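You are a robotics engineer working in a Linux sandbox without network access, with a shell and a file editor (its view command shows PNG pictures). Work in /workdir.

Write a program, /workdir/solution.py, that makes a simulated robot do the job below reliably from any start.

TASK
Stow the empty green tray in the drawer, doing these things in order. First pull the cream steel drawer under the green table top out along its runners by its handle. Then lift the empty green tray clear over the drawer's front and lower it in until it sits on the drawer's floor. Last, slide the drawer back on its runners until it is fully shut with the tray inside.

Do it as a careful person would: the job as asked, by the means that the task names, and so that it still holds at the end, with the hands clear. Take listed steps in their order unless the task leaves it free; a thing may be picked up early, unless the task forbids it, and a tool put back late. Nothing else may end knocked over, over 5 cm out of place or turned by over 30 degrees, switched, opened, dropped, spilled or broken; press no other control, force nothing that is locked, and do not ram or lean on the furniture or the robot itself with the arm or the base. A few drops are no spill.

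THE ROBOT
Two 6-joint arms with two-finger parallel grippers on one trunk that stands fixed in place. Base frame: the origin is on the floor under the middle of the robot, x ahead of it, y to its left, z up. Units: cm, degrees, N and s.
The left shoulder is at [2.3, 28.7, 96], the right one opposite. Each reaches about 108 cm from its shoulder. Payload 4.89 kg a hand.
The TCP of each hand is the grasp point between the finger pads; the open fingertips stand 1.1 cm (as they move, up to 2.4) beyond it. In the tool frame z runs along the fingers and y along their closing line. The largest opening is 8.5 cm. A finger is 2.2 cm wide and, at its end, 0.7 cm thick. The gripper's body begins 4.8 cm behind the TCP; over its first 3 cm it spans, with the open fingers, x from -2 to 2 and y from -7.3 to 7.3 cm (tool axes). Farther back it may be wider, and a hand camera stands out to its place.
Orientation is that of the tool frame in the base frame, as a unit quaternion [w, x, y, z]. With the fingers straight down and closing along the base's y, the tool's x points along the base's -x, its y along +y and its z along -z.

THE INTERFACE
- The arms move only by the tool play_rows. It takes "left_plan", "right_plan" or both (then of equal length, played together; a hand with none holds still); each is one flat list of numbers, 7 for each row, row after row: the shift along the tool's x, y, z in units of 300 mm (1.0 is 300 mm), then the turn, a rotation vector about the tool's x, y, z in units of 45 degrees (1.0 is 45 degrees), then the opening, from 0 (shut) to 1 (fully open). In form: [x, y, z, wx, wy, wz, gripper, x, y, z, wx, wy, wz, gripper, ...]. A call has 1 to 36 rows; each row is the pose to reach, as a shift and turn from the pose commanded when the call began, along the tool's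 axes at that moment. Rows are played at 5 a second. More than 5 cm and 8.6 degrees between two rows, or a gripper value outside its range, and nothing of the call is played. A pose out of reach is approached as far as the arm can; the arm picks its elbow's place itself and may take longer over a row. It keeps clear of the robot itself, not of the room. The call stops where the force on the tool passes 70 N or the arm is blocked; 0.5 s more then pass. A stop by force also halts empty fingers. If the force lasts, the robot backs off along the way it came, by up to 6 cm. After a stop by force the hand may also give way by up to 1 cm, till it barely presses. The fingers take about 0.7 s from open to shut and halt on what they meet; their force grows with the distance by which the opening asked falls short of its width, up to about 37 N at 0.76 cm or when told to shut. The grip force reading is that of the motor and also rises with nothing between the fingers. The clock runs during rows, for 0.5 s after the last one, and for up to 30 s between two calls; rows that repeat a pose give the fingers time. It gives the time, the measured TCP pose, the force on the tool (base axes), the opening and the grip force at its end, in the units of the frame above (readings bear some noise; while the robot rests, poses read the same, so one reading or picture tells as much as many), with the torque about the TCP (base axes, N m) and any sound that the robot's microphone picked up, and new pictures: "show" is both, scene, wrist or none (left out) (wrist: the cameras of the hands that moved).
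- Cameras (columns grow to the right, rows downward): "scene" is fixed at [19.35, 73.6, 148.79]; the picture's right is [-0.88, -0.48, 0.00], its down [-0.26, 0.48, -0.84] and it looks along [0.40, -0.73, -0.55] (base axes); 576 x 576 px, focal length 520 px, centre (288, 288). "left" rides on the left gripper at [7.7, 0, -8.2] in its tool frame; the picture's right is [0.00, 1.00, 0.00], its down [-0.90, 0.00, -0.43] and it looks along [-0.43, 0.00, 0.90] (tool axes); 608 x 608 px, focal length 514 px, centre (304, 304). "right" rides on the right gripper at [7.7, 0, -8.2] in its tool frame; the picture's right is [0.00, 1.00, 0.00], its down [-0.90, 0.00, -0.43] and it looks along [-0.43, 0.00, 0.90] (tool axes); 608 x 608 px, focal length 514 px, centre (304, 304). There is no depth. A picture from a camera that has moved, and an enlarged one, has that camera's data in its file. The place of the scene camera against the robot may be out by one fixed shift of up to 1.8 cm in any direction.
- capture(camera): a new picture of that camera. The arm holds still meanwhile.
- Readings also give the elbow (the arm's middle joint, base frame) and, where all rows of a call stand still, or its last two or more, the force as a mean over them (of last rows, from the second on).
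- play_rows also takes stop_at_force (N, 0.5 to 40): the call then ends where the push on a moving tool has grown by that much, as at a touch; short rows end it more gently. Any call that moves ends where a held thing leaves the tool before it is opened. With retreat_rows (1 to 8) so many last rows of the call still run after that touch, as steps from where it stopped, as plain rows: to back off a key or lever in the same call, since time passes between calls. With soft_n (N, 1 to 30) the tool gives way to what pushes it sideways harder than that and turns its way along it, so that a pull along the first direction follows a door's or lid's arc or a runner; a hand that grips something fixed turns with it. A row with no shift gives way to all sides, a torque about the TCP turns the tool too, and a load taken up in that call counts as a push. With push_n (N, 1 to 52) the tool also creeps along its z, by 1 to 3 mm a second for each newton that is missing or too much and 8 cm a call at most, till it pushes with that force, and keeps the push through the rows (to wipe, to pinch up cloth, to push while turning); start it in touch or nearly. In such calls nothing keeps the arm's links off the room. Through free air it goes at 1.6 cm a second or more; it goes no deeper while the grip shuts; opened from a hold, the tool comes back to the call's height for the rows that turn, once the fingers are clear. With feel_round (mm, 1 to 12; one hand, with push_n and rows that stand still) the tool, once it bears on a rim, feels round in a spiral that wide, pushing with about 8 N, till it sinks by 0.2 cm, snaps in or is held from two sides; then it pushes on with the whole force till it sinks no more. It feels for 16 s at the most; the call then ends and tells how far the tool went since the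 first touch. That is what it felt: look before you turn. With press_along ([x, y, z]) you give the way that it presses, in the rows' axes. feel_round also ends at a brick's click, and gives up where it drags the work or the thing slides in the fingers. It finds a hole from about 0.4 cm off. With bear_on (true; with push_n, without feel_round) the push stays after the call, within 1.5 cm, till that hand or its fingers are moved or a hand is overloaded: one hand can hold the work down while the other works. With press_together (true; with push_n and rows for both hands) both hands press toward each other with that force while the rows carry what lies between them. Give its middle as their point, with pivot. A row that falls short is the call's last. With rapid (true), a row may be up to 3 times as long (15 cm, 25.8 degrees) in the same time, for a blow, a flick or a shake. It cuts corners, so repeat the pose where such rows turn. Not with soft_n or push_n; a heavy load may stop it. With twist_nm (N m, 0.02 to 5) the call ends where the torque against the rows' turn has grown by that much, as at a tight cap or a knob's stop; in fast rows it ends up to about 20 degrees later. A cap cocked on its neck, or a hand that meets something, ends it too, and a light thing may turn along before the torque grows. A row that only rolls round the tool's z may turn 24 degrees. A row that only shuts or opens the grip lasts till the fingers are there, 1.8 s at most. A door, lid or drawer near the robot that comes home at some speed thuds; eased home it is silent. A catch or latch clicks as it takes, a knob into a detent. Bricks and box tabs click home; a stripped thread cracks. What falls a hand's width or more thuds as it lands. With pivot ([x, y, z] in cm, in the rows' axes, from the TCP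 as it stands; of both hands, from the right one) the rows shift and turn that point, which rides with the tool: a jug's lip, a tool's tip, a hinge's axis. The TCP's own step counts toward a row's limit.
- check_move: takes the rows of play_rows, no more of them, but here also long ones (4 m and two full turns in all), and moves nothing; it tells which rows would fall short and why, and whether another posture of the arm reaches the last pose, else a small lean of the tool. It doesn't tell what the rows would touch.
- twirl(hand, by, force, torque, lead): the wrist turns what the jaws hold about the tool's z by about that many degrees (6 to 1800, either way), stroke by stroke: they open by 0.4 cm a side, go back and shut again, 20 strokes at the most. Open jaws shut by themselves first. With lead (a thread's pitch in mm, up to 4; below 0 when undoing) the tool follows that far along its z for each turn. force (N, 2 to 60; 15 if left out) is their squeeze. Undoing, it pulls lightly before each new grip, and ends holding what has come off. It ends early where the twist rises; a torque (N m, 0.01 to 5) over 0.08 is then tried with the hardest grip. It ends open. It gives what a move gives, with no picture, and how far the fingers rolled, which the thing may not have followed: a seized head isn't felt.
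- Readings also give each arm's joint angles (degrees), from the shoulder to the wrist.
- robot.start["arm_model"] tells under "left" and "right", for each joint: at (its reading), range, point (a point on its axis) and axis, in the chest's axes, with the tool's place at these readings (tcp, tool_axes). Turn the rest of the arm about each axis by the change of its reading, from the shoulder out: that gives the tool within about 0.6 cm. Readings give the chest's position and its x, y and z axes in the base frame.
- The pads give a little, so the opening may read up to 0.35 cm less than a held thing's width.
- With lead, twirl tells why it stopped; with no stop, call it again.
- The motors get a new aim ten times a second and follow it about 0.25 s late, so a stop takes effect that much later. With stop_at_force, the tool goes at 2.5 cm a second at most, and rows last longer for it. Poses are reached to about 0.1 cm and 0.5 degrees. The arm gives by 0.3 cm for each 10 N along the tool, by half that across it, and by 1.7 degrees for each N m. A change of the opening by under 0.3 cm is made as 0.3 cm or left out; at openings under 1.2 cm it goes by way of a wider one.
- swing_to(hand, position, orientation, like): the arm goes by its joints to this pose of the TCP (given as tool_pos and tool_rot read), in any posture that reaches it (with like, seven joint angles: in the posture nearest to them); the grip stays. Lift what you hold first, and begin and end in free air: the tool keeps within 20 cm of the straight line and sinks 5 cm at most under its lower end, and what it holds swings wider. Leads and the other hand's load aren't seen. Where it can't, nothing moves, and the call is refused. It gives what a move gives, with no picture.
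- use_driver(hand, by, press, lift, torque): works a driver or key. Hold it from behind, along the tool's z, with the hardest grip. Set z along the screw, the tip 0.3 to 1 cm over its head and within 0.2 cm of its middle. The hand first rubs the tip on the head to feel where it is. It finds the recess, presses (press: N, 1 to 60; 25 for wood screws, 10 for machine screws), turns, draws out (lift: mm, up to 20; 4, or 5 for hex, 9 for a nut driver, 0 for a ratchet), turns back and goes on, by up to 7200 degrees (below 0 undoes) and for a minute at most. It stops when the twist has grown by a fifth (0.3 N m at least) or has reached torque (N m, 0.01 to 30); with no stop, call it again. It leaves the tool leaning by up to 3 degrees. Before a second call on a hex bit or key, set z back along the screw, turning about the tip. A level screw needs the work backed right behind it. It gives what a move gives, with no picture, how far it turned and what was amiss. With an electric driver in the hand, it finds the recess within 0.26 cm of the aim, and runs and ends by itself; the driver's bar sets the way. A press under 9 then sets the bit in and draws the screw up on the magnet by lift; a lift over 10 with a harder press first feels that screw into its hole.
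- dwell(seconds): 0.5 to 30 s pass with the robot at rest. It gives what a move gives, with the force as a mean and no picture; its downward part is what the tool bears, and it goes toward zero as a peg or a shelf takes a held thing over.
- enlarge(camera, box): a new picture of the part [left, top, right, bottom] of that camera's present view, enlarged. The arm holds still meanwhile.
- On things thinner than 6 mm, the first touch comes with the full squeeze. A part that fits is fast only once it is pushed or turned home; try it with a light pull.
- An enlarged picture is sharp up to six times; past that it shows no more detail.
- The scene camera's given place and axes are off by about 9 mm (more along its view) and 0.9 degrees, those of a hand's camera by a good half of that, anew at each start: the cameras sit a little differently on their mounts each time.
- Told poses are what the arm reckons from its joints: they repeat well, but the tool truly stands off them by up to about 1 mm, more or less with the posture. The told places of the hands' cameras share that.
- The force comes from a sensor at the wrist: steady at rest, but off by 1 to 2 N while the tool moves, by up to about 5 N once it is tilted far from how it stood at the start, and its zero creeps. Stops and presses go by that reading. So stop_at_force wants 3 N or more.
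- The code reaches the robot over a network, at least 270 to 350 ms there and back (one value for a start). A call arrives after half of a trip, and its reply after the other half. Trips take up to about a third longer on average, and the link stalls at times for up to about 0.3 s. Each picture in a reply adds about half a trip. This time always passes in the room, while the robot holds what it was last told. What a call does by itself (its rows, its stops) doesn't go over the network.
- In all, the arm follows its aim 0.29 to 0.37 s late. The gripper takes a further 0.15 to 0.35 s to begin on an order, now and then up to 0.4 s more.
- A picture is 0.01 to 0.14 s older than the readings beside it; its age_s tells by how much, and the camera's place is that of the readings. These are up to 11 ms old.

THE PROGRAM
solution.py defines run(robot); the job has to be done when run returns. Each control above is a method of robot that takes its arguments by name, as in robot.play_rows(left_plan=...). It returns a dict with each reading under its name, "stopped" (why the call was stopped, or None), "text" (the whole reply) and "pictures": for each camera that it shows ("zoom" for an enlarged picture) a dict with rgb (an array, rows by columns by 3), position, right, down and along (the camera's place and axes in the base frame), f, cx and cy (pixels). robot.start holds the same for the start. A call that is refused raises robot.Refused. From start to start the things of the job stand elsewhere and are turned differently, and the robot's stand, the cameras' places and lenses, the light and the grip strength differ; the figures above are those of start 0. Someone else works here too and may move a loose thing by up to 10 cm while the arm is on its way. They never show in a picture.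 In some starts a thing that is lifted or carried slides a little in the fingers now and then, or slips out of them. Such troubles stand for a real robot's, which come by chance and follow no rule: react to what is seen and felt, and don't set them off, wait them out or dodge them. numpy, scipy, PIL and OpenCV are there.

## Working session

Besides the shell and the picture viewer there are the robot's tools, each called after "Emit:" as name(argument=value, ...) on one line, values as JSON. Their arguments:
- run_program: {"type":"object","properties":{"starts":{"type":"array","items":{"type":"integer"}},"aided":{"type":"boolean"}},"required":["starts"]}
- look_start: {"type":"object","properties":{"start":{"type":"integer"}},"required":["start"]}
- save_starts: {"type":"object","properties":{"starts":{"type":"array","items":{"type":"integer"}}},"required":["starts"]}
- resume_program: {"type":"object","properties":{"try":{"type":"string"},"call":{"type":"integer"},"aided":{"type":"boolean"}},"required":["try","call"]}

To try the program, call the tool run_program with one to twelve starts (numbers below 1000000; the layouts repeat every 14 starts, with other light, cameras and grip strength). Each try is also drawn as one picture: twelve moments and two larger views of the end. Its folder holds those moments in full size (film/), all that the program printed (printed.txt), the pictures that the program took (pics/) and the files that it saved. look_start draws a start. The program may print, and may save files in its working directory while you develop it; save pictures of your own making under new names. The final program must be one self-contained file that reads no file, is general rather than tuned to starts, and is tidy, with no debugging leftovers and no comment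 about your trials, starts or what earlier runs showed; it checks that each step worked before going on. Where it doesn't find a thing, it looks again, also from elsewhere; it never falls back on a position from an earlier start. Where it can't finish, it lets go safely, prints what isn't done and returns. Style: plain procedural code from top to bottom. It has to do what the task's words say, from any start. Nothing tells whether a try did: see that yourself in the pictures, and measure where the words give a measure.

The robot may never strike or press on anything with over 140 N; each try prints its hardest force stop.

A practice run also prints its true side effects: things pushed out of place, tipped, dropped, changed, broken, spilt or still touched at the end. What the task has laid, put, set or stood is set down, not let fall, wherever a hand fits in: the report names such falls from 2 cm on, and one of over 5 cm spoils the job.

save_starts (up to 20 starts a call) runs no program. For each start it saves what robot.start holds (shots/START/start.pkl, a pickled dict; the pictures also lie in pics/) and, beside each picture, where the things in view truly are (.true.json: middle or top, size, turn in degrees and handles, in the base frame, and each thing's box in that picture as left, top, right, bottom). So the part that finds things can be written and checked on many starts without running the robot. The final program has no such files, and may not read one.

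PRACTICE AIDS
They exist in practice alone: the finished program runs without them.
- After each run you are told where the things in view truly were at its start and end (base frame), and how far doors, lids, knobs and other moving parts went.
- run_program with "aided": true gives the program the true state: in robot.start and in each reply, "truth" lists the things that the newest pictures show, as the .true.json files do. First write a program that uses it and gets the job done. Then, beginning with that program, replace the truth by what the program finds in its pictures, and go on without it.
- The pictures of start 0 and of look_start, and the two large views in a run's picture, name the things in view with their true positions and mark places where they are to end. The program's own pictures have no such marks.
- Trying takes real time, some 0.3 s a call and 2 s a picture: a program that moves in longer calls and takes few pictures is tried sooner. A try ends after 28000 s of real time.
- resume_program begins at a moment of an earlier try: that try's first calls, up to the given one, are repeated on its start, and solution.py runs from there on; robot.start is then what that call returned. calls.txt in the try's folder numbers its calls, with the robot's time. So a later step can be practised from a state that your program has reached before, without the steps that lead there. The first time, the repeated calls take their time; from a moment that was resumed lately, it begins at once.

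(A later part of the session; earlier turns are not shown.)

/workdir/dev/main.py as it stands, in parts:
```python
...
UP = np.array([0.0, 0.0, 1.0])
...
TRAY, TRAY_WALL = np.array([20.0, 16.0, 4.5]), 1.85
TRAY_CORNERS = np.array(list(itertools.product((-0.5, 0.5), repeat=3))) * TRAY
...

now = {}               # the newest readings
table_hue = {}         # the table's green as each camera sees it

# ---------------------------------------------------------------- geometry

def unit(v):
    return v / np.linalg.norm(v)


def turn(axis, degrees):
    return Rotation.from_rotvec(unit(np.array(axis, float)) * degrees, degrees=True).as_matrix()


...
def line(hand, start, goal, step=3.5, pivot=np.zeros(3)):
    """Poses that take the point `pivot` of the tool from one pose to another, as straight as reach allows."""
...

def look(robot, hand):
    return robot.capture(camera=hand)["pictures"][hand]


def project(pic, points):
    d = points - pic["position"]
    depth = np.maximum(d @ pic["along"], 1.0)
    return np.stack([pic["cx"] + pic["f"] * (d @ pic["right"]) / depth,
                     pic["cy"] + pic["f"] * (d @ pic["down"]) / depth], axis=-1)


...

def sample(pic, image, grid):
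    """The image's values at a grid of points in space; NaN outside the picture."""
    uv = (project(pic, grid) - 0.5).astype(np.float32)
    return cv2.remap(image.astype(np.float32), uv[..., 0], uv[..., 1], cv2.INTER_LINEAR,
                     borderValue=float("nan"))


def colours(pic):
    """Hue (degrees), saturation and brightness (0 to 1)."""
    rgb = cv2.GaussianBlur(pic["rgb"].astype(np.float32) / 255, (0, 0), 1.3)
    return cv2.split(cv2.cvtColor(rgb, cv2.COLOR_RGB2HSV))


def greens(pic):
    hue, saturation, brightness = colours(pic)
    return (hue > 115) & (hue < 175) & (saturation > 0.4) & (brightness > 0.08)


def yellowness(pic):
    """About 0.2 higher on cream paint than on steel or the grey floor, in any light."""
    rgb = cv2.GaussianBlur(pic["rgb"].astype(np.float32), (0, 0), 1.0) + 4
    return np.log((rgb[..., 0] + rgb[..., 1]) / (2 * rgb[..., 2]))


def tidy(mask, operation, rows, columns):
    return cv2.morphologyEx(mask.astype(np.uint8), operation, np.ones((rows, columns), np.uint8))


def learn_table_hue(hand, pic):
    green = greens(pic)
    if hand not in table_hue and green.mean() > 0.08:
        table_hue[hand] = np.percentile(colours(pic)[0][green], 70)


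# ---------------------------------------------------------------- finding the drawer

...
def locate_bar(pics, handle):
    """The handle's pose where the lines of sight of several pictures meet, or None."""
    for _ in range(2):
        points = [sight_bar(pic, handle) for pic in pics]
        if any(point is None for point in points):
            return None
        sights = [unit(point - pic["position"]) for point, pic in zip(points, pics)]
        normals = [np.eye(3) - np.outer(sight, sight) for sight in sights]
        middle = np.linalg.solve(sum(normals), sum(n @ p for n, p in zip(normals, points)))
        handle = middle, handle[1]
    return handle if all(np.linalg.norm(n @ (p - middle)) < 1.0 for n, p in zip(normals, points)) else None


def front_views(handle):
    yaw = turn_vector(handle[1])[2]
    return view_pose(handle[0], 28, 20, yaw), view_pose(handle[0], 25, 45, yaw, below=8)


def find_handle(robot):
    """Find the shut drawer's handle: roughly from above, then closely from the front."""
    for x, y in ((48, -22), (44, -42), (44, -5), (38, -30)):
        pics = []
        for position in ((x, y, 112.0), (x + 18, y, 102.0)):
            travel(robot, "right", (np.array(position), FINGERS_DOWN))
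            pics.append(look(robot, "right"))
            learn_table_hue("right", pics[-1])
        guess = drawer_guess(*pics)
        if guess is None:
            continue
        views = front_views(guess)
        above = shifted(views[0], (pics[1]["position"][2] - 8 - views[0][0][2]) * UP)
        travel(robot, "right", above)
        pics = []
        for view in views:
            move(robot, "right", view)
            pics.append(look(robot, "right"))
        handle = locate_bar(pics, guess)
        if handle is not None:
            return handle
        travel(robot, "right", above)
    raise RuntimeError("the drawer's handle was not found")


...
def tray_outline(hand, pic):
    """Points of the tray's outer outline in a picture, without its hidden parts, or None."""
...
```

```bash
cd /workdir; cat > dev/lg.py <<'E'
import sys,re
# compact log: lg.py run from to
f=open(f'/workdir/runs/{sys.argv[1]}/log.txt').read().split('\n'); a,b=int(sys.argv[2]),int(sys.argv[3]); n=0
for l in f:
    m=re.match(r'(\d+) ',l)
    if m: n=int(m.group(1))
    if a<=n<=b:
        l=re.sub(r' T \[[^\]]*\]','',l) if len(sys.argv)<5 else l
        l=re.sub(r'STOP stopped in (row \d+) \(\w+ hand\): (.{0,50}).*?(  DR|$)',r'STOP \1 \2 \3',l)
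        l=re.sub(r'DR [\d.]+ TRAY','TRAY',l) if ' l ' in l[:14] or 'CAP left' in l else l
        l=re.sub(r'\w+/(\w+) (\d+) \[',r'\1 \2 [',l)
        print(re.sub(' +',' ',l))
E
python dev/lg.py 008_start14 20 90; echo; python dev/lg.py 008_start3 20 42
```

```text
20 59s l find_tray 10 [85.27, 21.43, 109.14] F [-0.1, -0.4, 0.3] w 8.52 0.1 
21 CAP left find_tray TRAY [92.1, 22.8, 82.2] y62.0 t0
 -> see_tray (<[91.56 23.27 83.4 ] [ 0. 0. 61.6]>, 1.00)
 -> find_tray (<[92.07 23.32 82.15] [ 0. 0. 61.6]>, True, pic)
 -> plan_tray (<[0. 7.08 1.25] [180. -0. 0.]>, <[ 58.42 -20.81 63.65] [ 0. 0. 90.]>)
22 64s l take_tray 18 [85.96, 26.73, 93.84] F [0.7, -0.3, 0.8] w 6.52 0.2 
23 65s l take_tray 1 [85.92, 26.65, 92.47] F [0.2, -0.6, 0.8] w 6.52 0.0 
24 CAP left tray_still_there TRAY [92.1, 22.8, 82.2] y62.0 t0
 -> tray_still_there None
25 68s l set_fingers 7 [85.92, 26.66, 92.46] F [0.3, -0.6, 0.8] w 6.52 0.1 
26 70s l leave_tray 6 [85.89, 26.67, 97.42] F [0.0, -0.2, -1.0] w 6.52 0.0 
27 72s l leave_tray 1 [85.88, 26.66, 97.42] F [0.2, -0.1, -0.7] w 6.52 0.0 
 -> take_tray None
28 76s l find_tray 19 [83.16, 23.63, 110.83] F [0.1, -1.1, -1.1] w 8.52 0.1 
29 CAP left find_tray TRAY [92.1, 22.8, 82.2] y62.0 t0
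 -> see_tray (<[91.48 23.21 83.24] [ 0. 0. 61.7]>, 1.00)
 -> find_tray (<[92. 23.19 82.15] [ 0. 0. 61.7]>, True, pic)
 -> plan_tray (<[0. 7.08 1.25] [180. -0. 0.]>, <[ 58.42 -20.81 63.65] [ 0. 0. 90.]>)
30 82s l take_tray 19 [85.85, 26.63, 93.94] F [0.1, -0.3, 0.5] w 6.52 0.0 
31 83s l take_tray 1 [85.78, 26.56, 92.38] F [0.1, -0.6, 0.6] w 6.52 0.1 
32 CAP left tray_still_there TRAY [92.1, 22.8, 82.2] y62.0 t0
 -> tray_still_there <[92.61 22.57 82.15] [ 0. 0. 63.3]>
33 85s l take_tray 3 [86.22, 25.71, 88.88] F [0.2, -0.1, 0.3] w 6.52 0.0 TRAY [96.5, 19.1, 82.2] y62.0 t0
34 89s l take_tray 14 [86.34, 25.72, 83.43] F [0.1, -0.1, 0.1] w 6.52 0.1 TRAY [98.4, 17.6, 82.2] y62.0 t0
35 CAP left tray_still_there TRAY [98.4, 17.6, 82.2] y62.0 t0
 -> tray_still_there None
36 92s l set_fingers 7 [86.34, 25.72, 83.44] F [0.0, -0.3, 0.2] w 6.52 0.1 
37 94s l leave_tray 6 [86.38, 25.78, 88.41] F [-0.4, -0.4, -0.5] w 6.52 0.0 
38 95s l leave_tray 1 [86.3, 25.73, 91.56] F [-0.2, 0.1, -0.6] w 6.52 0.1 
 -> take_tray None
39 100s l find_tray 19 [83.2, 23.59, 110.8] F [-0.2, -0.5, -0.2] w 8.52 0.1 
40 CAP left find_tray TRAY [98.4, 17.6, 82.2] y62.0 t0
 -> see_tray (<[98.05 17.73 82.99] [ 0. 0. 61.1]>, 0.99)
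41 102s l find_tray 2 [86.78, 18.65, 110.76] F [-0.6, -0.4, -0.5] w 8.52 0.2 
42 CAP left find_tray TRAY [98.4, 17.6, 82.2] y62.0 t0
 -> see_tray (<[97.82 17.94 83.07] [ 0. 0. 61.1]>, 0.99)
 -> find_tray (<[98.36 17.9 82.15] [ 0. 0. 61.1]>, True, pic)
 -> plan_tray (<[0. 7.08 1.25] [180. -0. 0.]>, <[ 58.42 -20.81 63.65] [ 0. 0. 90.]>)
43 107s l take_tray 20 [92.27, 21.29, 93.91] F [0.2, -0.6, 0.3] w 6.52 0.2 
44 108s l take_tray 1 [92.15, 21.36, 92.36] F [0.4, -0.3, 0.4] w 6.52 0.0 
45 CAP left tray_still_there TRAY [98.4, 17.6, 82.2] y62.0 t0
 -> tray_still_there <[98.75 17.41 82.15] [ 0. 0. 61.6]>
46 110s l take_tray 3 [92.48, 20.81, 88.96] F [-0.2, -0.7, 0.1] w 6.52 0.0 
47 114s l take_tray 14 [92.58, 20.7, 83.38] F [-0.2, -0.6, 0.9] w 6.52 0.1 
48 CAP left tray_still_there TRAY [98.4, 17.6, 82.2] y62.0 t0
 -> tray_still_there <[98.59 17.5 82.15] [ 0. 0. 61.5]>
49 118s l set_fingers 7 [92.56, 20.74, 83.37] F [0.0, -0.2, 0.2] w 1.68 38.0 TRAY [98.8, 17.3, 82.3] y61.0 t0
 -> take_tray <[0. 7.08 1.25] [180. -0. 0.]>
50 120s l carry 5 [92.13, 21.31, 85.4] F [0.5, -0.3, -2.3] w 1.68 37.7 TRAY [98.4, 17.9, 84.3] y61.0 t0
51 122s l carry 6 [92.17, 21.33, 92.88] F [-0.3, -0.2, -3.1] w 1.68 37.6 TRAY [98.4, 17.8, 91.7] y61.0 t0
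52 124s l carry 23 [80.44, 9.44, 92.88] F [0.2, 0.1, -1.1] w 0.0 27.9 STOP row 7 the held thing left the tool; the commanded pose i TRAY [91.4, 10.1, 82.2] y64.0 t0
53 127s l set_fingers 7 [80.45, 9.43, 92.88] F [-0.1, 0.2, -0.8] w 4.52 0.0 
54 129s l leave_tray 6 [80.46, 9.42, 97.91] F [-0.3, -0.6, -0.7] w 4.52 0.0 
55 131s l leave_tray 1 [80.45, 9.42, 97.89] F [-0.2, -0.4, -0.8] w 4.52 0.0 
56 135s l find_tray 16 [80.84, 8.35, 109.08] F [0.1, -0.3, -0.7] w 8.52 0.1 
57 CAP left find_tray TRAY [91.4, 10.1, 82.2] y64.0 t0
 -> see_tray (<[91.05 10.56 83.38] [ 0. 0. 63.4]>, 0.98)
 -> find_tray (<[91.69 10.58 82.15] [ 0. 0. 63.4]>, True, pic)
 -> plan_tray (<[0. 7.08 1.25] [180. -0. 0.]>, <[ 58.42 -20.81 63.65] [ 0. 0. 90.]>)
58 140s l take_tray 16 [85.35, 13.71, 93.89] F [-0.2, -0.7, 0.2] w 6.52 0.1 
59 141s l take_tray 1 [85.32, 13.82, 92.45] F [-0.1, -0.2, -0.1] w 6.52 0.2 
60 CAP left tray_still_there TRAY [91.4, 10.1, 82.2] y64.0 t0
 -> tray_still_there <[91.71 9.93 82.15] [ 0. 0. 64.4]>
61 143s l take_tray 3 [85.36, 12.93, 88.9] F [-0.5, 0.3, -0.3] w 6.52 0.0 
62 146s l take_tray 14 [85.35, 12.96, 83.41] F [0.1, -0.8, -0.1] w 6.52 0.0 
63 CAP left tray_still_there TRAY [91.4, 10.1, 82.2] y64.0 t0
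 -> tray_still_there <[91.51 10.02 82.15] [ 0. 0. 63.6]>
64 150s l set_fingers 7 [85.29, 13.02, 83.35] F [-0.5, 0.6, 0.0] w 1.68 37.7 TRAY [91.8, 10.0, 82.3] y64.0 t0
 -> take_tray <[0. 7.08 1.25] [180. -0. 0.]>
65 152s l carry 5 [85.37, 13.78, 85.39] F [-0.7, -0.2, -2.3] w 1.68 38.6 TRAY [91.8, 10.6, 84.2] y63.0 t0
66 155s l carry 6 [85.47, 13.74, 92.97] F [-0.3, -0.7, -1.0] w 0.0 30.2 STOP row 6 the held thing left the tool; the commanded pose i TRAY [91.8, 10.8, 82.4] y64.0 t0
67 158s l set_fingers 7 [85.47, 13.74, 92.97] F [-0.3, -0.6, -0.9] w 4.52 0.0 TRAY [91.8, 10.8, 82.2] y64.0 t0
68 160s l leave_tray 6 [85.44, 13.75, 97.96] F [-0.3, 0.1, -0.4] w 4.52 0.1 
69 161s l leave_tray 1 [85.44, 13.75, 97.95] F [-0.3, 0.2, -0.3] w 4.52 0.0 
70 165s l find_tray 18 [83.14, 12.08, 108.53] F [0.0, 0.4, -0.5] w 8.52 0.0 
71 CAP left find_tray TRAY [91.8, 10.8, 82.2] y64.0 t0
 -> see_tray (<[91.28 11.22 83.29] [ 0. 0. 63.5]>, 0.99)
 -> find_tray (<[91.86 11.14 82.15] [ 0. 0. 63.5]>, True, pic)
 -> plan_tray (<[0. 7.08 1.25] [180. -0. 0.]>, <[ 58.42 -20.81 63.65] [ 0. 0. 90.]>)
72 171s l take_tray 18 [85.54, 14.36, 93.93] F [-0.4, -0.5, 0.3] w 6.52 0.0 
73 172s l take_tray 1 [85.52, 14.32, 92.34] F [-0.3, -0.2, 0.3] w 6.52 0.1 
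74 CAP left tray_still_there TRAY [91.8, 10.8, 82.2] y64.0 t0
 -> tray_still_there <[92.1 10.59 82.15] [ 0. 0. 64.3]>
75 174s l take_tray 3 [85.72, 13.66, 88.93] F [-0.6, 0.0, 0.2] w 6.52 0.2 
76 178s l take_tray 14 [85.72, 13.62, 83.38] F [-0.2, -0.5, 0.1] w 6.52 0.2 
77 CAP left tray_still_there TRAY [91.8, 10.8, 82.2] y64.0 t0
 -> tray_still_there <[91.97 10.65 82.15] [ 0. 0. 64.]>
78 181s l set_fingers 7 [85.71, 13.64, 83.39] F [-0.7, -0.7, 0.1] w 1.68 37.9 TRAY [92.2, 10.6, 82.3] y64.0 t0
 -> take_tray <[0. 7.08 1.25] [180. -0. 0.]>
79 183s l carry 5 [85.55, 14.3, 85.39] F [-0.1, -0.5, -2.9] w 1.68 37.7 TRAY [92.0, 11.2, 84.3] y63.0 t0
80 186s l carry 6 [85.47, 14.3, 92.98] F [-0.1, -0.2, -2.5] w 1.68 37.9 TRAY [91.9, 11.2, 91.9] y63.0 t0
81 190s l carry 19 [51.6, -21.06, 92.59] F [-0.3, -0.3, -2.2] w 1.68 38.0 TRAY [58.7, -20.9, 90.7] y90.0 t1
82 CAP right recheck_hold DR 34.38 TRAY [58.7, -20.9, 90.7] y90.0 t1
 -> recheck_hold <[0. 7.08 1.25] [180. -0. 0.]>
83 192s l carry 1 [51.34, -20.77, 92.94] F [-0.2, -0.4, -2.3] w 1.68 37.4 TRAY [58.5, -20.6, 91.1] y90.0 t0
84 195s l carry 12 [51.39, -20.84, 69.95] F [-0.4, -0.5, -1.8] w 1.68 38.1 TRAY [58.5, -20.8, 68.1] y90.0 t1
85 200s l carry 26 [51.36, -20.89, 65.61] F [0.3, 0.4, 1.1] w 1.68 37.4 STOP row 19 the force on the tool changed by as much as was as TRAY [58.5, -20.8, 63.8] y90.0 t0
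 -> set_down True
86 203s l set_fingers 7 [51.31, -20.94, 65.61] F [0.1, -0.2, 0.9] w 4.52 0.0 TRAY [58.5, -20.8, 63.7] y90.0 t0
87 205s l leave_tray 6 [51.27, -20.91, 70.61] F [-0.7, -0.8, -0.6] w 4.52 0.0 
88 207s l leave_tray 7 [51.27, -20.9, 91.68] F [-0.1, -0.3, -0.3] w 4.52 0.0 
89 210s l find_tray 8 [53.59, -16.84, 94.87] F [-0.6, -0.7, 0.0] w 8.52 0.0 
90 CAP left find_tray TRAY [58.5, -20.8, 63.7] y90.0 t0
 -> see_tray (<[ 58.61 -20.13 64.17] [ 0. 0. 89.4]>, 1.00)
 -> find_tray (<[ 58.75 -20.24 63.65] [ 0. 0. 89.4]>, True, pic)

20 60s l find_tray 11 [90.24, 17.34, 107.66] F [0.0, -0.5, 0.0] w 8.52 0.1 
21 CAP left find_tray TRAY [103.5, 14.4, 82.2] y38.0 t0
 -> see_tray (<[103.39 14.1 82.14] [ 0. 0. 37.9]>, 1.00)
 -> find_tray (<[103.31 14.12 82.25] [ 0. 0. 37.9]>, True, pic)
 -> plan_tray (<[0. 7.08 1.25] [177.3 -0. 31.3]>, <[ 66.35 -27.6 63.75] [ 0. 0. -0.]>)
22 68s l take_tray 26 [97.6, 20.01, 93.95] F [0.3, -0.3, -0.1] w 6.51 0.0 
23 69s l take_tray 1 [97.92, 19.8, 92.56] F [0.5, -0.5, 1.0] w 6.51 0.1 
24 CAP left tray_still_there TRAY [103.5, 14.4, 82.2] y38.0 t0
 -> tray_still_there None
25 72s l set_fingers 7 [97.93, 19.81, 92.56] F [0.9, -0.5, 0.9] w 6.51 0.1 
26 74s l leave_tray 6 [96.63, 20.07, 97.55] F [0.8, -0.3, 0.8] w 6.51 0.1 
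27 75s l leave_tray 1 [96.64, 20.07, 97.53] F [0.8, -0.7, 0.7] w 6.51 0.0 
 -> take_tray None
28 82s l find_tray 26 [89.96, 15.66, 108.4] F [0.1, -1.1, 0.2] w 8.52 0.0 
29 83s l find_tray 1 [89.75, 15.5, 108.97] F [1.2, 0.1, 0.4] w 8.52 0.0 
30 CAP left find_tray TRAY [103.5, 14.4, 82.2] y38.0 t0
 -> see_tray (<[103.46 14.15 82.05] [ 0. 0. 37.8]>, 1.00)
 -> find_tray (<[103.33 14.17 82.25] [ 0. 0. 37.8]>, True, pic)
 -> plan_tray (<[0. 7.08 1.25] [177.3 -0. 31.3]>, <[ 66.35 -27.6 63.75] [ 0. 0. -0.]>)
31 90s l take_tray 26 [96.59, 19.98, 94.58] F [0.2, 0.1, 0.7] w 6.51 0.0 
32 91s l take_tray 1 [97.55, 19.97, 93.98] F [0.5, -0.2, 0.5] w 6.51 0.1 
33 92s l take_tray 1 [98.01, 19.89, 92.47] F [0.6, -1.0, -0.1] w 6.51 0.1 
34 CAP left tray_still_there TRAY [103.5, 14.4, 82.2] y38.0 t0
 -> tray_still_there <[103.89 14.83 82.25] [ 0. 0. 37.8]>
35 94s l take_tray 3 [98.79, 20.51, 89.0] F [1.0, 0.0, -0.5] w 6.51 0.0 
36 98s l take_tray 14 [99.46, 20.42, 83.49] F [0.8, 0.0, 0.0] w 6.51 0.1 
37 CAP left tray_still_there TRAY [103.5, 14.4, 82.2] y38.0 t0
 -> tray_still_there <[103.93 14.78 82.25] [ 0. 0. 38.2]>
38 102s l set_fingers 7 [99.48, 20.43, 83.5] F [0.7, -0.3, 0.6] w 1.71 39.4 TRAY [103.4, 14.4, 82.3] y38.0 t0
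 -> take_tray <[-0.43 7.07 1.17] [-177.3 0. -31.3]>
39 104s l carry 5 [99.0, 19.73, 85.45] F [1.0, -0.6, -2.1] w 1.71 39.6 TRAY [103.0, 13.8, 84.2] y38.0 t0
40 106s l carry 6 [97.82, 20.0, 92.97] F [1.1, -0.5, -2.3] w 1.68 39.7 TRAY [101.8, 14.0, 91.7] y38.0 t0
41 112s l carry 23 [66.52, -20.62, 92.9] F [1.2, 0.0, -3.0] w 1.68 39.5 TRAY [66.0, -27.8, 91.6] y0.0 t0
42 CAP right recheck_hold DR 34.18 TRAY [66.0, -27.7, 91.7] y0.0 t0
 -> recheck_hold <[-0.43 7.07 1.17] [-177.3 0. -31.3]>
```

```bash
cd /workdir; python dev/lg.py 008_start18 22 45 | grep -v -e set_fingers -e leave_tray -e see_tray| cut -c1-200; echo; python dev/lg.py 008_start20 22 46 | grep -v -e set_fingers -e leave_tray -e see_tray| cut -c1-200; cd dev; cat > show.py <<'E'
import pickle,sys,numpy as np,cv2,main
from main import *
from PIL import Image
def truth_pose(c):
    for t in c.get('truth') or []:
        if t['name']=='nozzle tray': return np.array(t['centre']),turn(UP,t['yaw'])
def draw(c,hand,poses=()):
    table_hue.clear(); table_hue.update(c['hue']); pic=c['pic']; im=np.ascontiguousarray(pic['rgb']).copy()
    pts=tray_outline(hand,pic)
    if pts is not None:
        for p in pts: cv2.circle(im,tuple(int(v) for v in p),2,(255,0,255),-1)
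    for P,col in poses:
        uv=project(pic,P[0]+TRAY_CORNERS@P[1].T)
        cv2.polylines(im,[cv2.convexHull(uv.astype(np.int32))],True,col,1)
    return im
def sheet(ims,name,cols=3,size=450):
    ims=[cv2.resize(i,(size,size),interpolation=cv2.INTER_AREA) for i in ims]
    while len(ims)%cols: ims.append(ims[0]*0)
    Image.fromarray(np.vstack([np.hstack(ims[i:i+cols]) for i in range(0,len(ims),cols)])).save(name)
if __name__=='__main__':
    ims=[]
    for a in sys.argv[1:]:
        r,n,h=a.split(':'); c=pickle.load(open(f'/workdir/runs/{r}/c{int(n):03d}.pkl','rb'))
        T=truth_pose(c)
        ims.append(draw(c,{'l':'left','r':'right'}[h],[(T,(255,255,0))] if T else []))
    sheet(ims,'/tmp/sheet.png')
E
python show.py 008_start14:24:l 008_start14:32:l 008_start14:35:l 008_start3:24:l 008_start3:37:l 008_start3:42:r
```

```text
22 67s l take_tray 19 [90.71, 18.38, 94.09] F [-0.4, 0.6, 0.3] w 6.51 0.2 
23 68s l take_tray 1 [90.67, 18.25, 92.63] F [-0.1, 0.1, 0.7] w 6.51 0.1 
24 CAP left tray_still_there TRAY [96.2, 15.0, 82.2] y-121.0 t0
 -> tray_still_there None
 -> take_tray None
28 80s l find_tray 20 [85.44, 16.06, 110.04] F [0.1, 0.4, -0.7] w 8.53 0.0 
29 CAP left find_tray TRAY [96.2, 15.0, 82.2] y-121.0 t0
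 -> find_tray (<[96.64 14.67 82.35] [ 0. 0. 59.3]>, True, pic)
 -> plan_tray (<[-9.07 0. 1.25] [ 122. -122. 10.7]>, <[ 63.17 -25.72 63.85] [0. 0. 0.]>)
30 87s l take_tray 26 [91.33, 7.58, 95.27] F [-0.1, 0.7, -0.3] w 6.51 0.1 
31 89s l take_tray 2 [91.98, 6.83, 94.07] F [0.2, 0.8, 0.0] w 6.51 0.1 
32 90s l take_tray 1 [92.03, 6.94, 92.62] F [0.1, 0.6, 0.4] w 6.51 0.0 
33 CAP left tray_still_there TRAY [96.2, 15.0, 82.2] y-121.0 t0
 -> tray_still_there <[96.09 15.35 82.35] [ 0. 0. 59.6]>
34 92s l take_tray 3 [91.47, 7.5, 89.03] F [0.0, 0.9, -0.1] w 6.51 0.0 
35 96s l take_tray 14 [91.51, 7.5, 83.64] F [0.2, 0.7, -0.3] w 6.51 0.0 
36 CAP left tray_still_there TRAY [96.2, 15.0, 82.2] y-121.0 t0
 -> tray_still_there <[96.27 15.1 82.35] [ 0. 0. 59.4]>
 -> take_tray <[-0.22 -9.07 1.23] [-122. 122. -10.7]>
38 102s l carry 5 [92.0, 6.87, 85.54] F [-0.2, 0.5, -2.6] w 1.67 24.5 TRAY [96.7, 14.6, 84.1] y-121.0 t0
39 104s l carry 6 [92.0, 6.8, 93.13] F [0.4, 0.7, -2.7] w 1.67 25.0 TRAY [96.8, 14.5, 91.8] y-121.0 t0
40 110s l carry 21 [54.18, -25.78, 93.13] F [0.0, 0.7, -1.9] w 1.67 24.7 TRAY [63.3, -25.9, 91.7] y-180.0 t0
41 CAP right recheck_hold DR 34.39 TRAY [63.3, -25.9, 91.7] y-180.0 t0
 -> recheck_hold <[-0.22 -9.07 1.23] [-122. 122. -10.7]>
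42 112s l carry 1 [54.11, -25.74, 93.06] F [-0.2, 0.9, -1.8] w 1.67 24.6 TRAY [63.2, -25.9, 91.8] y-180.0 t1
43 115s l carry 12 [54.02, -25.73, 70.11] F [-0.1, 0.7, -1.7] w 1.67 24.6 TRAY [63.1, -25.9, 68.7] y-180.0 t0
44 120s l carry 25 [54.08, -25.81, 65.14] F [-0.3, 1.3, 1.9] w 1.67 25.1 STOP row 21 the force on the tool changed by as much as was as TRAY [63.2, -26.0, 63.8] y-180.0 t0
 -> set_down True

22 61s l take_tray 5 [96.21, 24.85, 94.12] F [0.2, -0.1, -0.7] w 6.52 0.0 
23 62s l take_tray 1 [96.24, 24.71, 92.58] F [-0.4, -0.1, -0.4] w 6.52 0.1 
24 CAP left tray_still_there TRAY [97.9, 17.8, 82.2] y11.0 t0
 -> tray_still_there <[97.26 17.6 82.31] [ 0. 0. 11.3]>
25 64s l take_tray 3 [95.88, 24.59, 89.04] F [0.3, 0.2, -0.2] w 6.52 0.1 
26 68s l take_tray 14 [95.86, 24.54, 83.55] F [0.3, -0.4, -0.8] w 6.52 0.0 
27 CAP left tray_still_there TRAY [97.9, 17.8, 82.2] y11.0 t0
 -> tray_still_there None
 -> take_tray None
31 77s l find_tray 7 [86.39, 18.71, 110.06] F [0.4, 0.1, -1.1] w 8.51 0.1 
32 CAP left find_tray TRAY [97.9, 17.8, 82.2] y11.0 t0
 -> find_tray (<[97.63 17.82 82.31] [ 0. 0. 11.3]>, True, pic)
 -> plan_tray (<[-9.07 0. 1.25] [ 127.3 -127.3 -0. ]>, <[ 68.11 -21.39 63.81] [0. 0. 0.1]>)
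33 82s l take_tray 18 [88.74, 15.96, 94.12] F [-0.3, 0.5, 0.0] w 6.52 0.0 
34 83s l take_tray 1 [88.68, 16.06, 92.55] F [0.3, 0.3, 0.3] w 6.52 0.0 
35 CAP left tray_still_there TRAY [97.9, 17.8, 82.2] y11.0 t0
 -> tray_still_there <[98.1 17.64 82.31] [ 0. 0. 11.1]>
36 85s l take_tray 3 [89.26, 15.91, 89.05] F [0.4, -0.1, -0.3] w 6.52 0.2 
37 89s l take_tray 14 [89.19, 15.88, 83.54] F [0.2, 0.4, 0.0] w 6.52 0.1 
38 CAP left tray_still_there TRAY [97.9, 17.8, 82.2] y11.0 t0
 -> tray_still_there <[98.15 17.67 82.31] [ 0. 0. 11.1]>
 -> take_tray <[ 0. -9.07 1.25] [ 127.3 -127.3 -0. ]>
40 94s l carry 5 [88.74, 16.06, 85.5] F [-0.2, 0.3, -2.7] w 1.68 40.9 TRAY [97.6, 18.1, 83.6] y11.0 t1
41 96s l carry 6 [88.66, 16.06, 93.13] F [-0.1, -0.1, -3.0] w 1.68 40.3 TRAY [97.6, 18.1, 91.0] y11.0 t1
42 102s l carry 20 [58.97, -21.33, 92.86] F [0.1, -0.3, -2.4] w 1.68 40.6 TRAY [68.1, -21.1, 90.7] y0.0 t1
43 CAP right recheck_hold DR 34.58 TRAY [68.1, -21.1, 90.8] y0.0 t1
 -> recheck_hold <[ 0. -9.07 1.25] [ 127.3 -127.3 -0. ]>
44 103s l carry 1 [59.01, -21.42, 93.12] F [-0.1, -0.1, -2.6] w 1.68 40.0 TRAY [68.2, -21.2, 91.0] y0.0 t1
45 106s l carry 12 [59.0, -21.39, 70.05] F [0.1, 0.0, -1.7] w 1.68 40.9 TRAY [68.1, -21.1, 67.9] y0.0 t1
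46 111s l carry 25 [59.12, -21.37, 65.93] F [0.2, -0.3, 0.7] w 1.68 40.8 STOP row 18 the force on the tool changed by as much as was as TRAY [68.3, -21.1, 63.8] y0.0 t0
 -> set_down True
```

View /tmp/sheet.png

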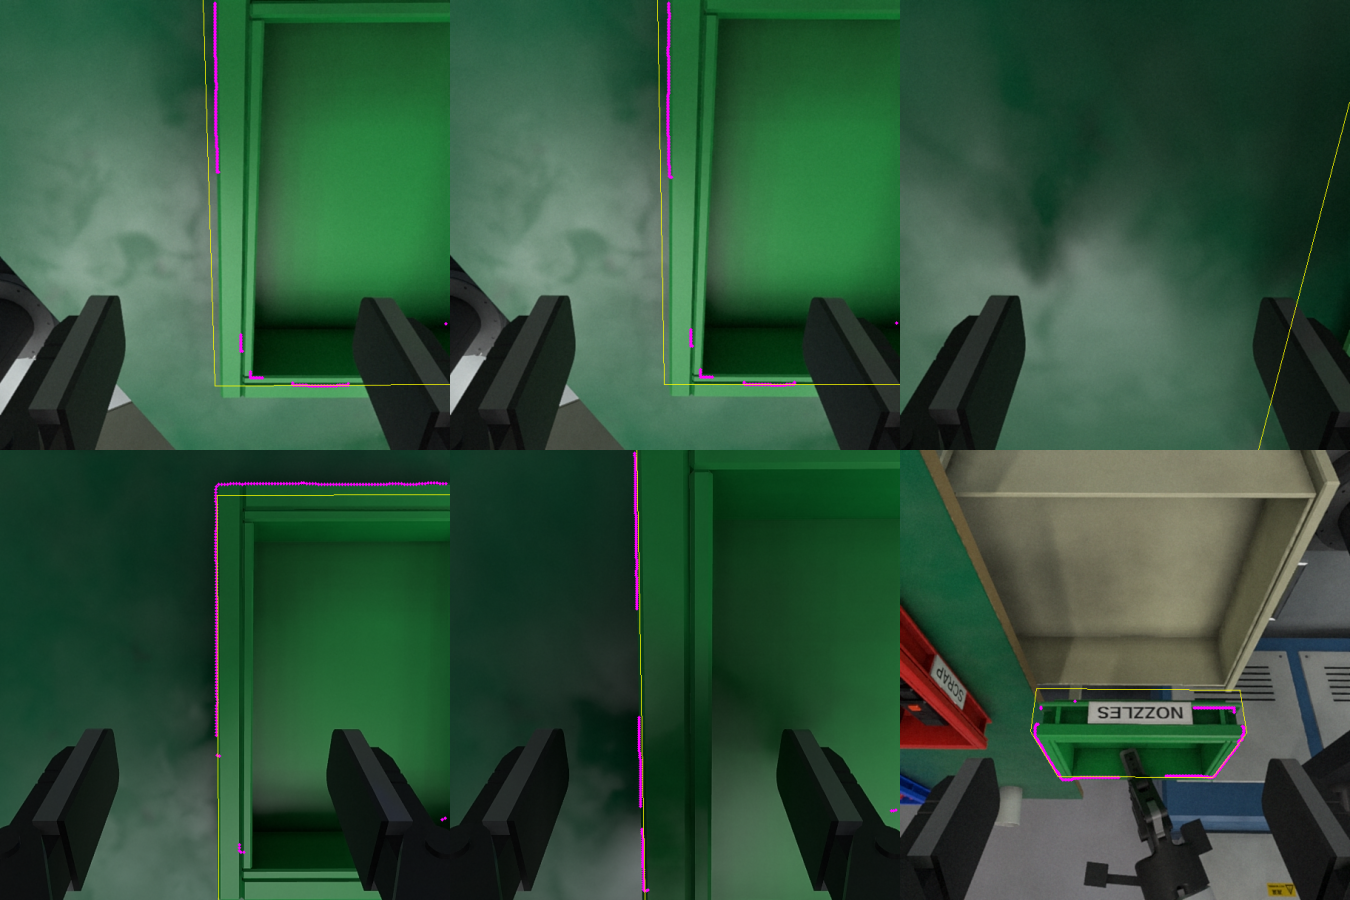

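```bash
cd /workdir/dev; cat > t3.py <<'E'
import pickle,glob,numpy as np,cv2,main
from main import *
from show import *
import matplotlib; matplotlib.use('Agg'); import matplotlib.pyplot as plt
runs=sorted(glob.glob('../runs/008_*'))
fig,ax=plt.subplots(2,4,figsize=(16,8)); ax=ax.ravel()
for r,a in zip(runs,ax):
    for l in open(r+'/log.txt'):
        if 'CAP left' not in l: continue
        c=pickle.load(open(f'{r}/c{int(l.split()[0]):03d}.pkl','rb')); T=truth_pose(c); pic=c['pic']
        if T is None or T[0][2]<80: continue
        uv=project(pic,T[0]+TRAY_CORNERS@T[1].T); m=np.zeros((608,608),np.uint8); cv2.fillConvexPoly(m,cv2.convexHull(uv.astype(np.int32)),1)
        ins=cv2.erode(m,np.ones((31,31),np.uint8))>0; out=(cv2.dilate(m,np.ones((31,31),np.uint8))==0)&(cv2.dilate(m,np.ones((121,121),np.uint8))>0)
        h,s,v=colours(pic); ok=v>0.1
        for k,col in ((ins,'g'),(out,'b')):
            i=np.flatnonzero(k&ok)[::157]; a.plot(h.ravel()[i],s.ravel()[i],col+'.',ms=1,alpha=.4)
    a.axvline(c['hue']['left']-8.5,c='r'); a.set_xlim(100,180); a.set_ylim(0,1); a.set_title(r)
plt.tight_layout(); plt.savefig('/tmp/p.png',dpi=85)
E
python t3.py
```

```text
Traceback (most recent call last):
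  File "/workdir/dev/t3.py", line 4, in <module>
    import matplotlib; matplotlib.use('Agg'); import matplotlib.pyplot as plt
    ^^^^^^^^^^^^^^^^^
ModuleNotFoundError: No module named 'matplotlib'
```

View /tmp/p.png

```text
The path /tmp/p.png does not exist. Please provide a valid path.
```

```bash
cd /workdir/dev; cat > t3.py <<'E'
import pickle,glob,numpy as np,cv2,main
from main import *
from show import *
runs=sorted(glob.glob('../runs/008_*')); ims=[]
for r in runs:
    im=np.full((400,400,3),255,np.uint8)
    for l in open(r+'/log.txt'):
        if 'CAP left' not in l: continue
        c=pickle.load(open(f'{r}/c{int(l.split()[0]):03d}.pkl','rb')); T=truth_pose(c); pic=c['pic']
        if T is None or T[0][2]<80: continue
        uv=project(pic,T[0]+TRAY_CORNERS@T[1].T); m=np.zeros((608,608),np.uint8); cv2.fillConvexPoly(m,cv2.convexHull(uv.astype(np.int32)),1)
        ins=cv2.erode(m,np.ones((31,31),np.uint8))>0; out=(cv2.dilate(m,np.ones((31,31),np.uint8))==0)&(cv2.dilate(m,np.ones((121,121),np.uint8))>0)
        h,s,v=colours(pic); ok=v>0.1
        for k,col in ((out,(0,0,255)),(ins,(0,160,0))):
            i=np.flatnonzero(k&ok)[::37]; x=((h.ravel()[i]-100)*5).astype(int); y=(399-s.ravel()[i]*399).astype(int); g=(x>=0)&(x<400); im[y[g],x[g]]=col
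    x=int((c['hue']['left']-8.5-100)*5); cv2.line(im,(x,0),(x,399),(255,0,0)); cv2.line(im,(0,191),(399,191),(255,0,0))
    for hh in range(100,180,10): cv2.putText(im,str(hh),((hh-100)*5,12),0,.35,(0,0,0))
    cv2.putText(im,r[-7:],(0,40),0,.5,(0,0,0)); cv2.rectangle(im,(0,0),(399,399),(0,0,0)); ims.append(im)
sheet(ims,'/tmp/p.png',4,350)
E
python t3.py
```

```text
(no output)
```

View /tmp/p.png

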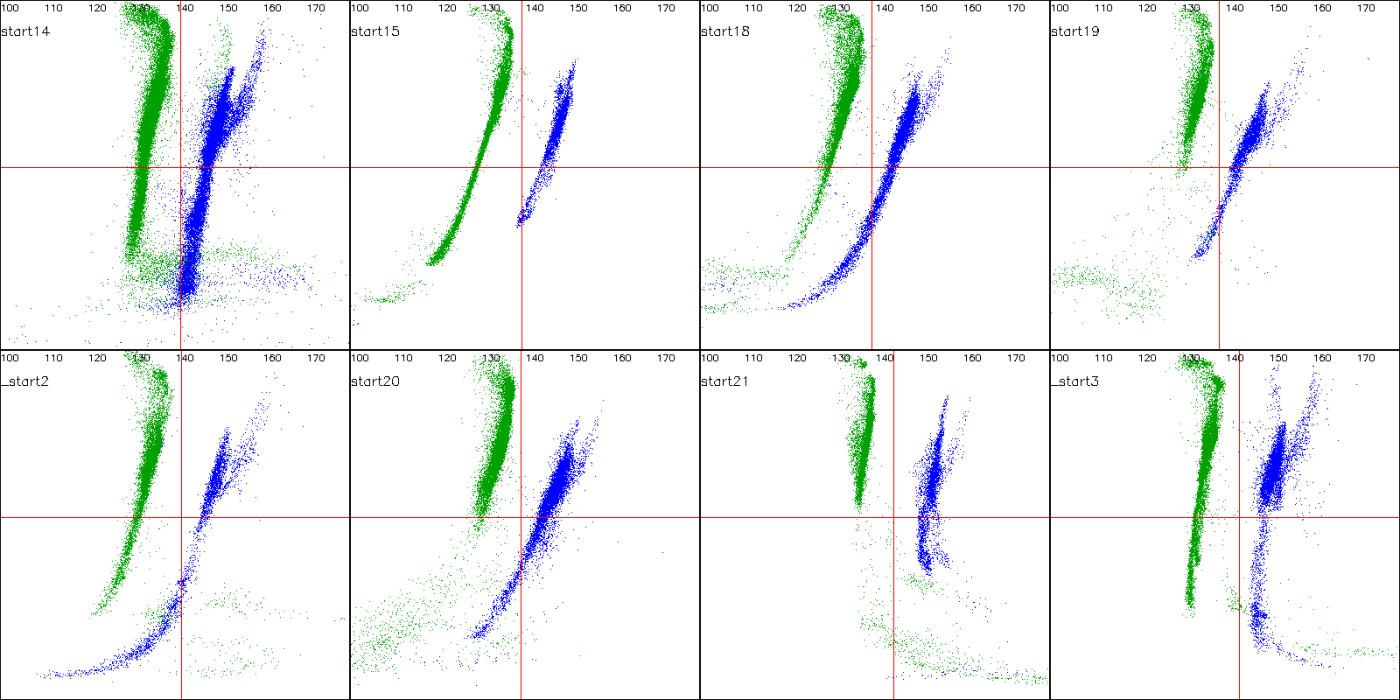

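```bash
cd /workdir/dev; cat > t3.py <<'E'
import pickle,glob,numpy as np,cv2,main
from main import *
from show import *
runs=sorted(glob.glob('../runs/008_*')); ims=[]
def white(pic):
    h,s,v=colours(pic); g=(s<0.22)&(v>0.25)&(v<0.9)
    rgb=pic['rgb'][g].astype(float); return np.median(rgb/rgb[:,1:2],axis=0),g.mean()
for r in runs:
    im=np.full((400,400,3),255,np.uint8); n=int(r.split('start')[1])
    S=pickle.load(open(f'../shots/{n}/start.pkl','rb'))
    w,sh=white(S['pictures']['left']); print(n,w.round(3),round(sh,2),white(S['pictures']['right']),white(pickle.load(open(r+'/c003.pkl','rb'))['pic']))
    for l in open(r+'/log.txt'):
        if 'CAP left' not in l: continue
        c=pickle.load(open(f'{r}/c{int(l.split()[0]):03d}.pkl','rb')); T=truth_pose(c); pic=c['pic']
        if T is None or T[0][2]<80: continue
        uv=project(pic,T[0]+TRAY_CORNERS@T[1].T); m=np.zeros((608,608),np.uint8); cv2.fillConvexPoly(m,cv2.convexHull(uv.astype(np.int32)),1)
        ins=cv2.erode(m,np.ones((31,31),np.uint8))>0; out=(cv2.dilate(m,np.ones((31,31),np.uint8))==0)&(cv2.dilate(m,np.ones((121,121),np.uint8))>0)
        h,s,v=colours(dict(rgb=pic['rgb']/w*[0.97,1,1.04])); ok=v>0.1
        for k,col in ((out,(0,0,255)),(ins,(0,160,0))):
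            i=np.flatnonzero(k&ok)[::37]; x=((h.ravel()[i]-100)*5).astype(int); y=(399-s.ravel()[i]*399).astype(int); g=(x>=0)&(x<400); im[y[g],x[g]]=col
    x=int((142-100)*5); cv2.line(im,(x,0),(x,399),(255,0,0)); cv2.line(im,(0,299),(399,299),(255,0,0))
    for hh in range(100,180,10): cv2.putText(im,str(hh),((hh-100)*5,12),0,.35,(0,0,0))
    cv2.putText(im,r[-7:],(0,40),0,.5,(0,0,0)); cv2.rectangle(im,(0,0),(399,399),(0,0,0)); ims.append(im)
sheet(ims,'/tmp/p.png',4,350)
E
python t3.py
```

```text
14 [0.946 1.    0.994] 0.62 (array([0.90265487, 1.        , 1.03067485]), np.float64(0.6545268135387812)) (array([0.90151515, 1.        , 1.03149606]), np.float64(0.6600642745844876))
15 [0.963 1.    0.966] 0.53 (array([0.97530864, 1.        , 0.97647059]), np.float64(0.6593555228531855)) (array([0.97402597, 1.        , 0.9765625 ]), np.float64(0.631811591066482))
18 [0.962 1.    0.962] 0.65 (array([0.96747967, 1.        , 0.95652174]), np.float64(0.7475166637811634)) (array([0.97029703, 1.        , 0.95789474]), np.float64(0.6815946372922438))
19 [0.965 1.    0.953] 0.67 (array([0.96296296, 1.        , 0.95      ]), np.float64(0.59460483033241)) (array([0.96666667, 1.        , 0.95104895]), np.float64(0.683020256232687))
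2 [nan nan nan] 0.63 (array([0.968     , 1.        , 0.98360656]), np.float64(0.6867614915166205)) (array([0.96521739, 1.        , 0.98561151]), np.float64(0.7071475718490304))
20 [0.984 1.    0.974] 0.65 (array([0.95238095, 1.        , 0.96216216]), np.float64(0.661414149065097)) (array([0.95061728, 1.        , 0.96350365]), np.float64(0.7259105566135734))
21 [0.946 1.    1.044] 0.6 (array([0.97580645, 1.        , 1.01324503]), np.float64(0.740001731301939)) (array([0.97321429, 1.        , 1.01449275]), np.float64(0.7114460699445984))
3 [0.932 1.    1.009] 0.64 (array([0.97560976, 1.        , 0.98290598]), np.float64(0.7490802458448753)) (array([0.97368421, 1.        , 0.98387097]), np.float64(0.730236106301939))/workdir/dev/t3.py:7: RuntimeWarning: invalid value encountered in divide
  rgb=pic['rgb'][g].astype(float); return np.median(rgb/rgb[:,1:2],axis=0),g.mean()
```

View /tmp/p.png

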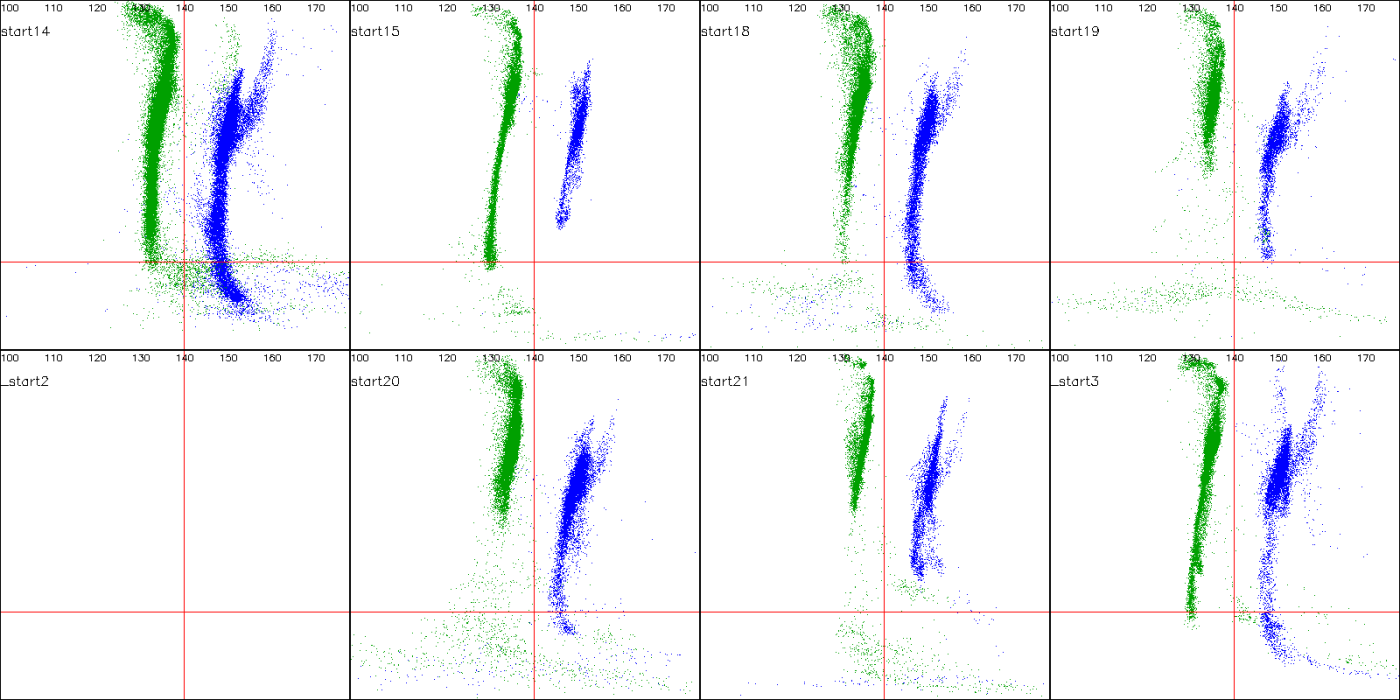

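```bash
cd /workdir/dev; cp main.py main_v1.py; python - <<'E'
s=open('main.py').read()
def rep(a,b,new):
    global s
    i=s.index(a); j=s.index(b,i) if b else len(s)
    s=s[:i]+new+s[j:]

rep('now = {} ','\n\n\n# ---------------------------------------------------------------- geometry','''# Colours: the floor's red, green and blue, and the hue that parts the tray's green from the table's.
FLOOR_GREY, HUE_DIVIDE = np.array([0.97, 1.0, 1.04]), 141.5

now = {}               # the newest readings
colour_cast = {}       # of each hand's camera''')

rep('def look(','def project(','''def learn_colour_cast(hand, pic):
    """Judge a camera's cast from the grey floor, which fills most of its first picture."""
    _, saturation, brightness = colours(pic)
    grey = pic["rgb"][(saturation < 0.22) & (brightness > 0.25)] + 1.0
    colour_cast[hand] = np.median(grey / grey[:, 1:2], axis=0) / FLOOR_GREY if len(grey) > 5000 else 1.0


def look(robot, hand):
    pic = robot.capture(camera=hand)["pictures"][hand]
    return dict(pic, rgb=pic["rgb"] / colour_cast[hand])


''')
rep('def sample(','def sample(','''def meeting_point(pics, points):
    """Where the lines of sight through these points meet, and by how much they miss it."""
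    sights = [unit(point - pic["position"]) for point, pic in zip(points, pics)]
    normals = [np.eye(3) - np.outer(sight, sight) for sight in sights]
    middle = np.linalg.lstsq(sum(normals), sum(n @ p for n, p in zip(normals, points)), rcond=None)[0]
    return middle, max(np.linalg.norm(n @ (p - middle)) for n, p in zip(normals, points))


''')
rep('def greens(','def yellowness(','''def greens(pic, lowest=115, highest=175):
    """Green pixels within a range of hue, including those that glare has paled."""
    hue, saturation, brightness = colours(pic)
    coloured = ((saturation > 0.5) & (brightness > 0.08)) | ((saturation > 0.25) & (brightness > 0.33))
    return coloured & (hue > lowest) & (hue < highest)


def fingers(pic):
    """The dark grey of the robot's own fingers, with a margin."""
    _, saturation, brightness = colours(pic)
    dark = tidy((saturation < 0.4) & (brightness < 0.22), cv2.MORPH_OPEN, 5, 5)
    return tidy(dark, cv2.MORPH_DILATE, 21, 21) > 0


''')
rep('def learn_table_hue(','# ---------------------------------------------------------------- finding the drawer','')
rep('        sights = [unit(point - pic["position"]) for point, pic in zip(points, pics)]\n        normals','def front_views','''        middle, miss = meeting_point(pics, points)
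        handle = middle, handle[1]
    return handle if miss < 1.0 else None


''')
s=s.replace('            learn_table_hue("right", pics[-1])\n','')
open('main.py','w').write(s)
E
cat > t4.py <<'E'
import pickle,numpy as np,main
from main import *
np.set_printoptions(precision=2,suppress=True)
R=[]
for s in range(34):
    S=pickle.load(open(f'../shots/{s}/start.pkl','rb'))
    for h in('left','right'):
        p=S['pictures'][h]; learn_colour_cast(h,p); q=dict(p,rgb=p['rgb']/colour_cast[h]); hu,sa,v=colours(q)
        t=greens(q,141.5,175); g=greens(q,115,141.5); g=tidy(g,cv2.MORPH_OPEN,7,7)>0
        R.append([*colour_cast[h][[0,2]],*(np.percentile(hu[t],[5,50]) if t.sum()>5000 else [np.nan]*2),*(np.percentile(hu[g],[50,95]) if g.sum()>2000 else [np.nan]*2)])
R=np.array(R); print(np.nanmin(R,0),np.nanmax(R,0),np.isfinite(R).sum(0))
E
python t4.py
```

```text
[  0.92   0.9  146.05 150.5  136.92 139.56] [  1.06   1.04 150.32 152.8  138.86 141.14] [68 68 68 68 32 32]
```

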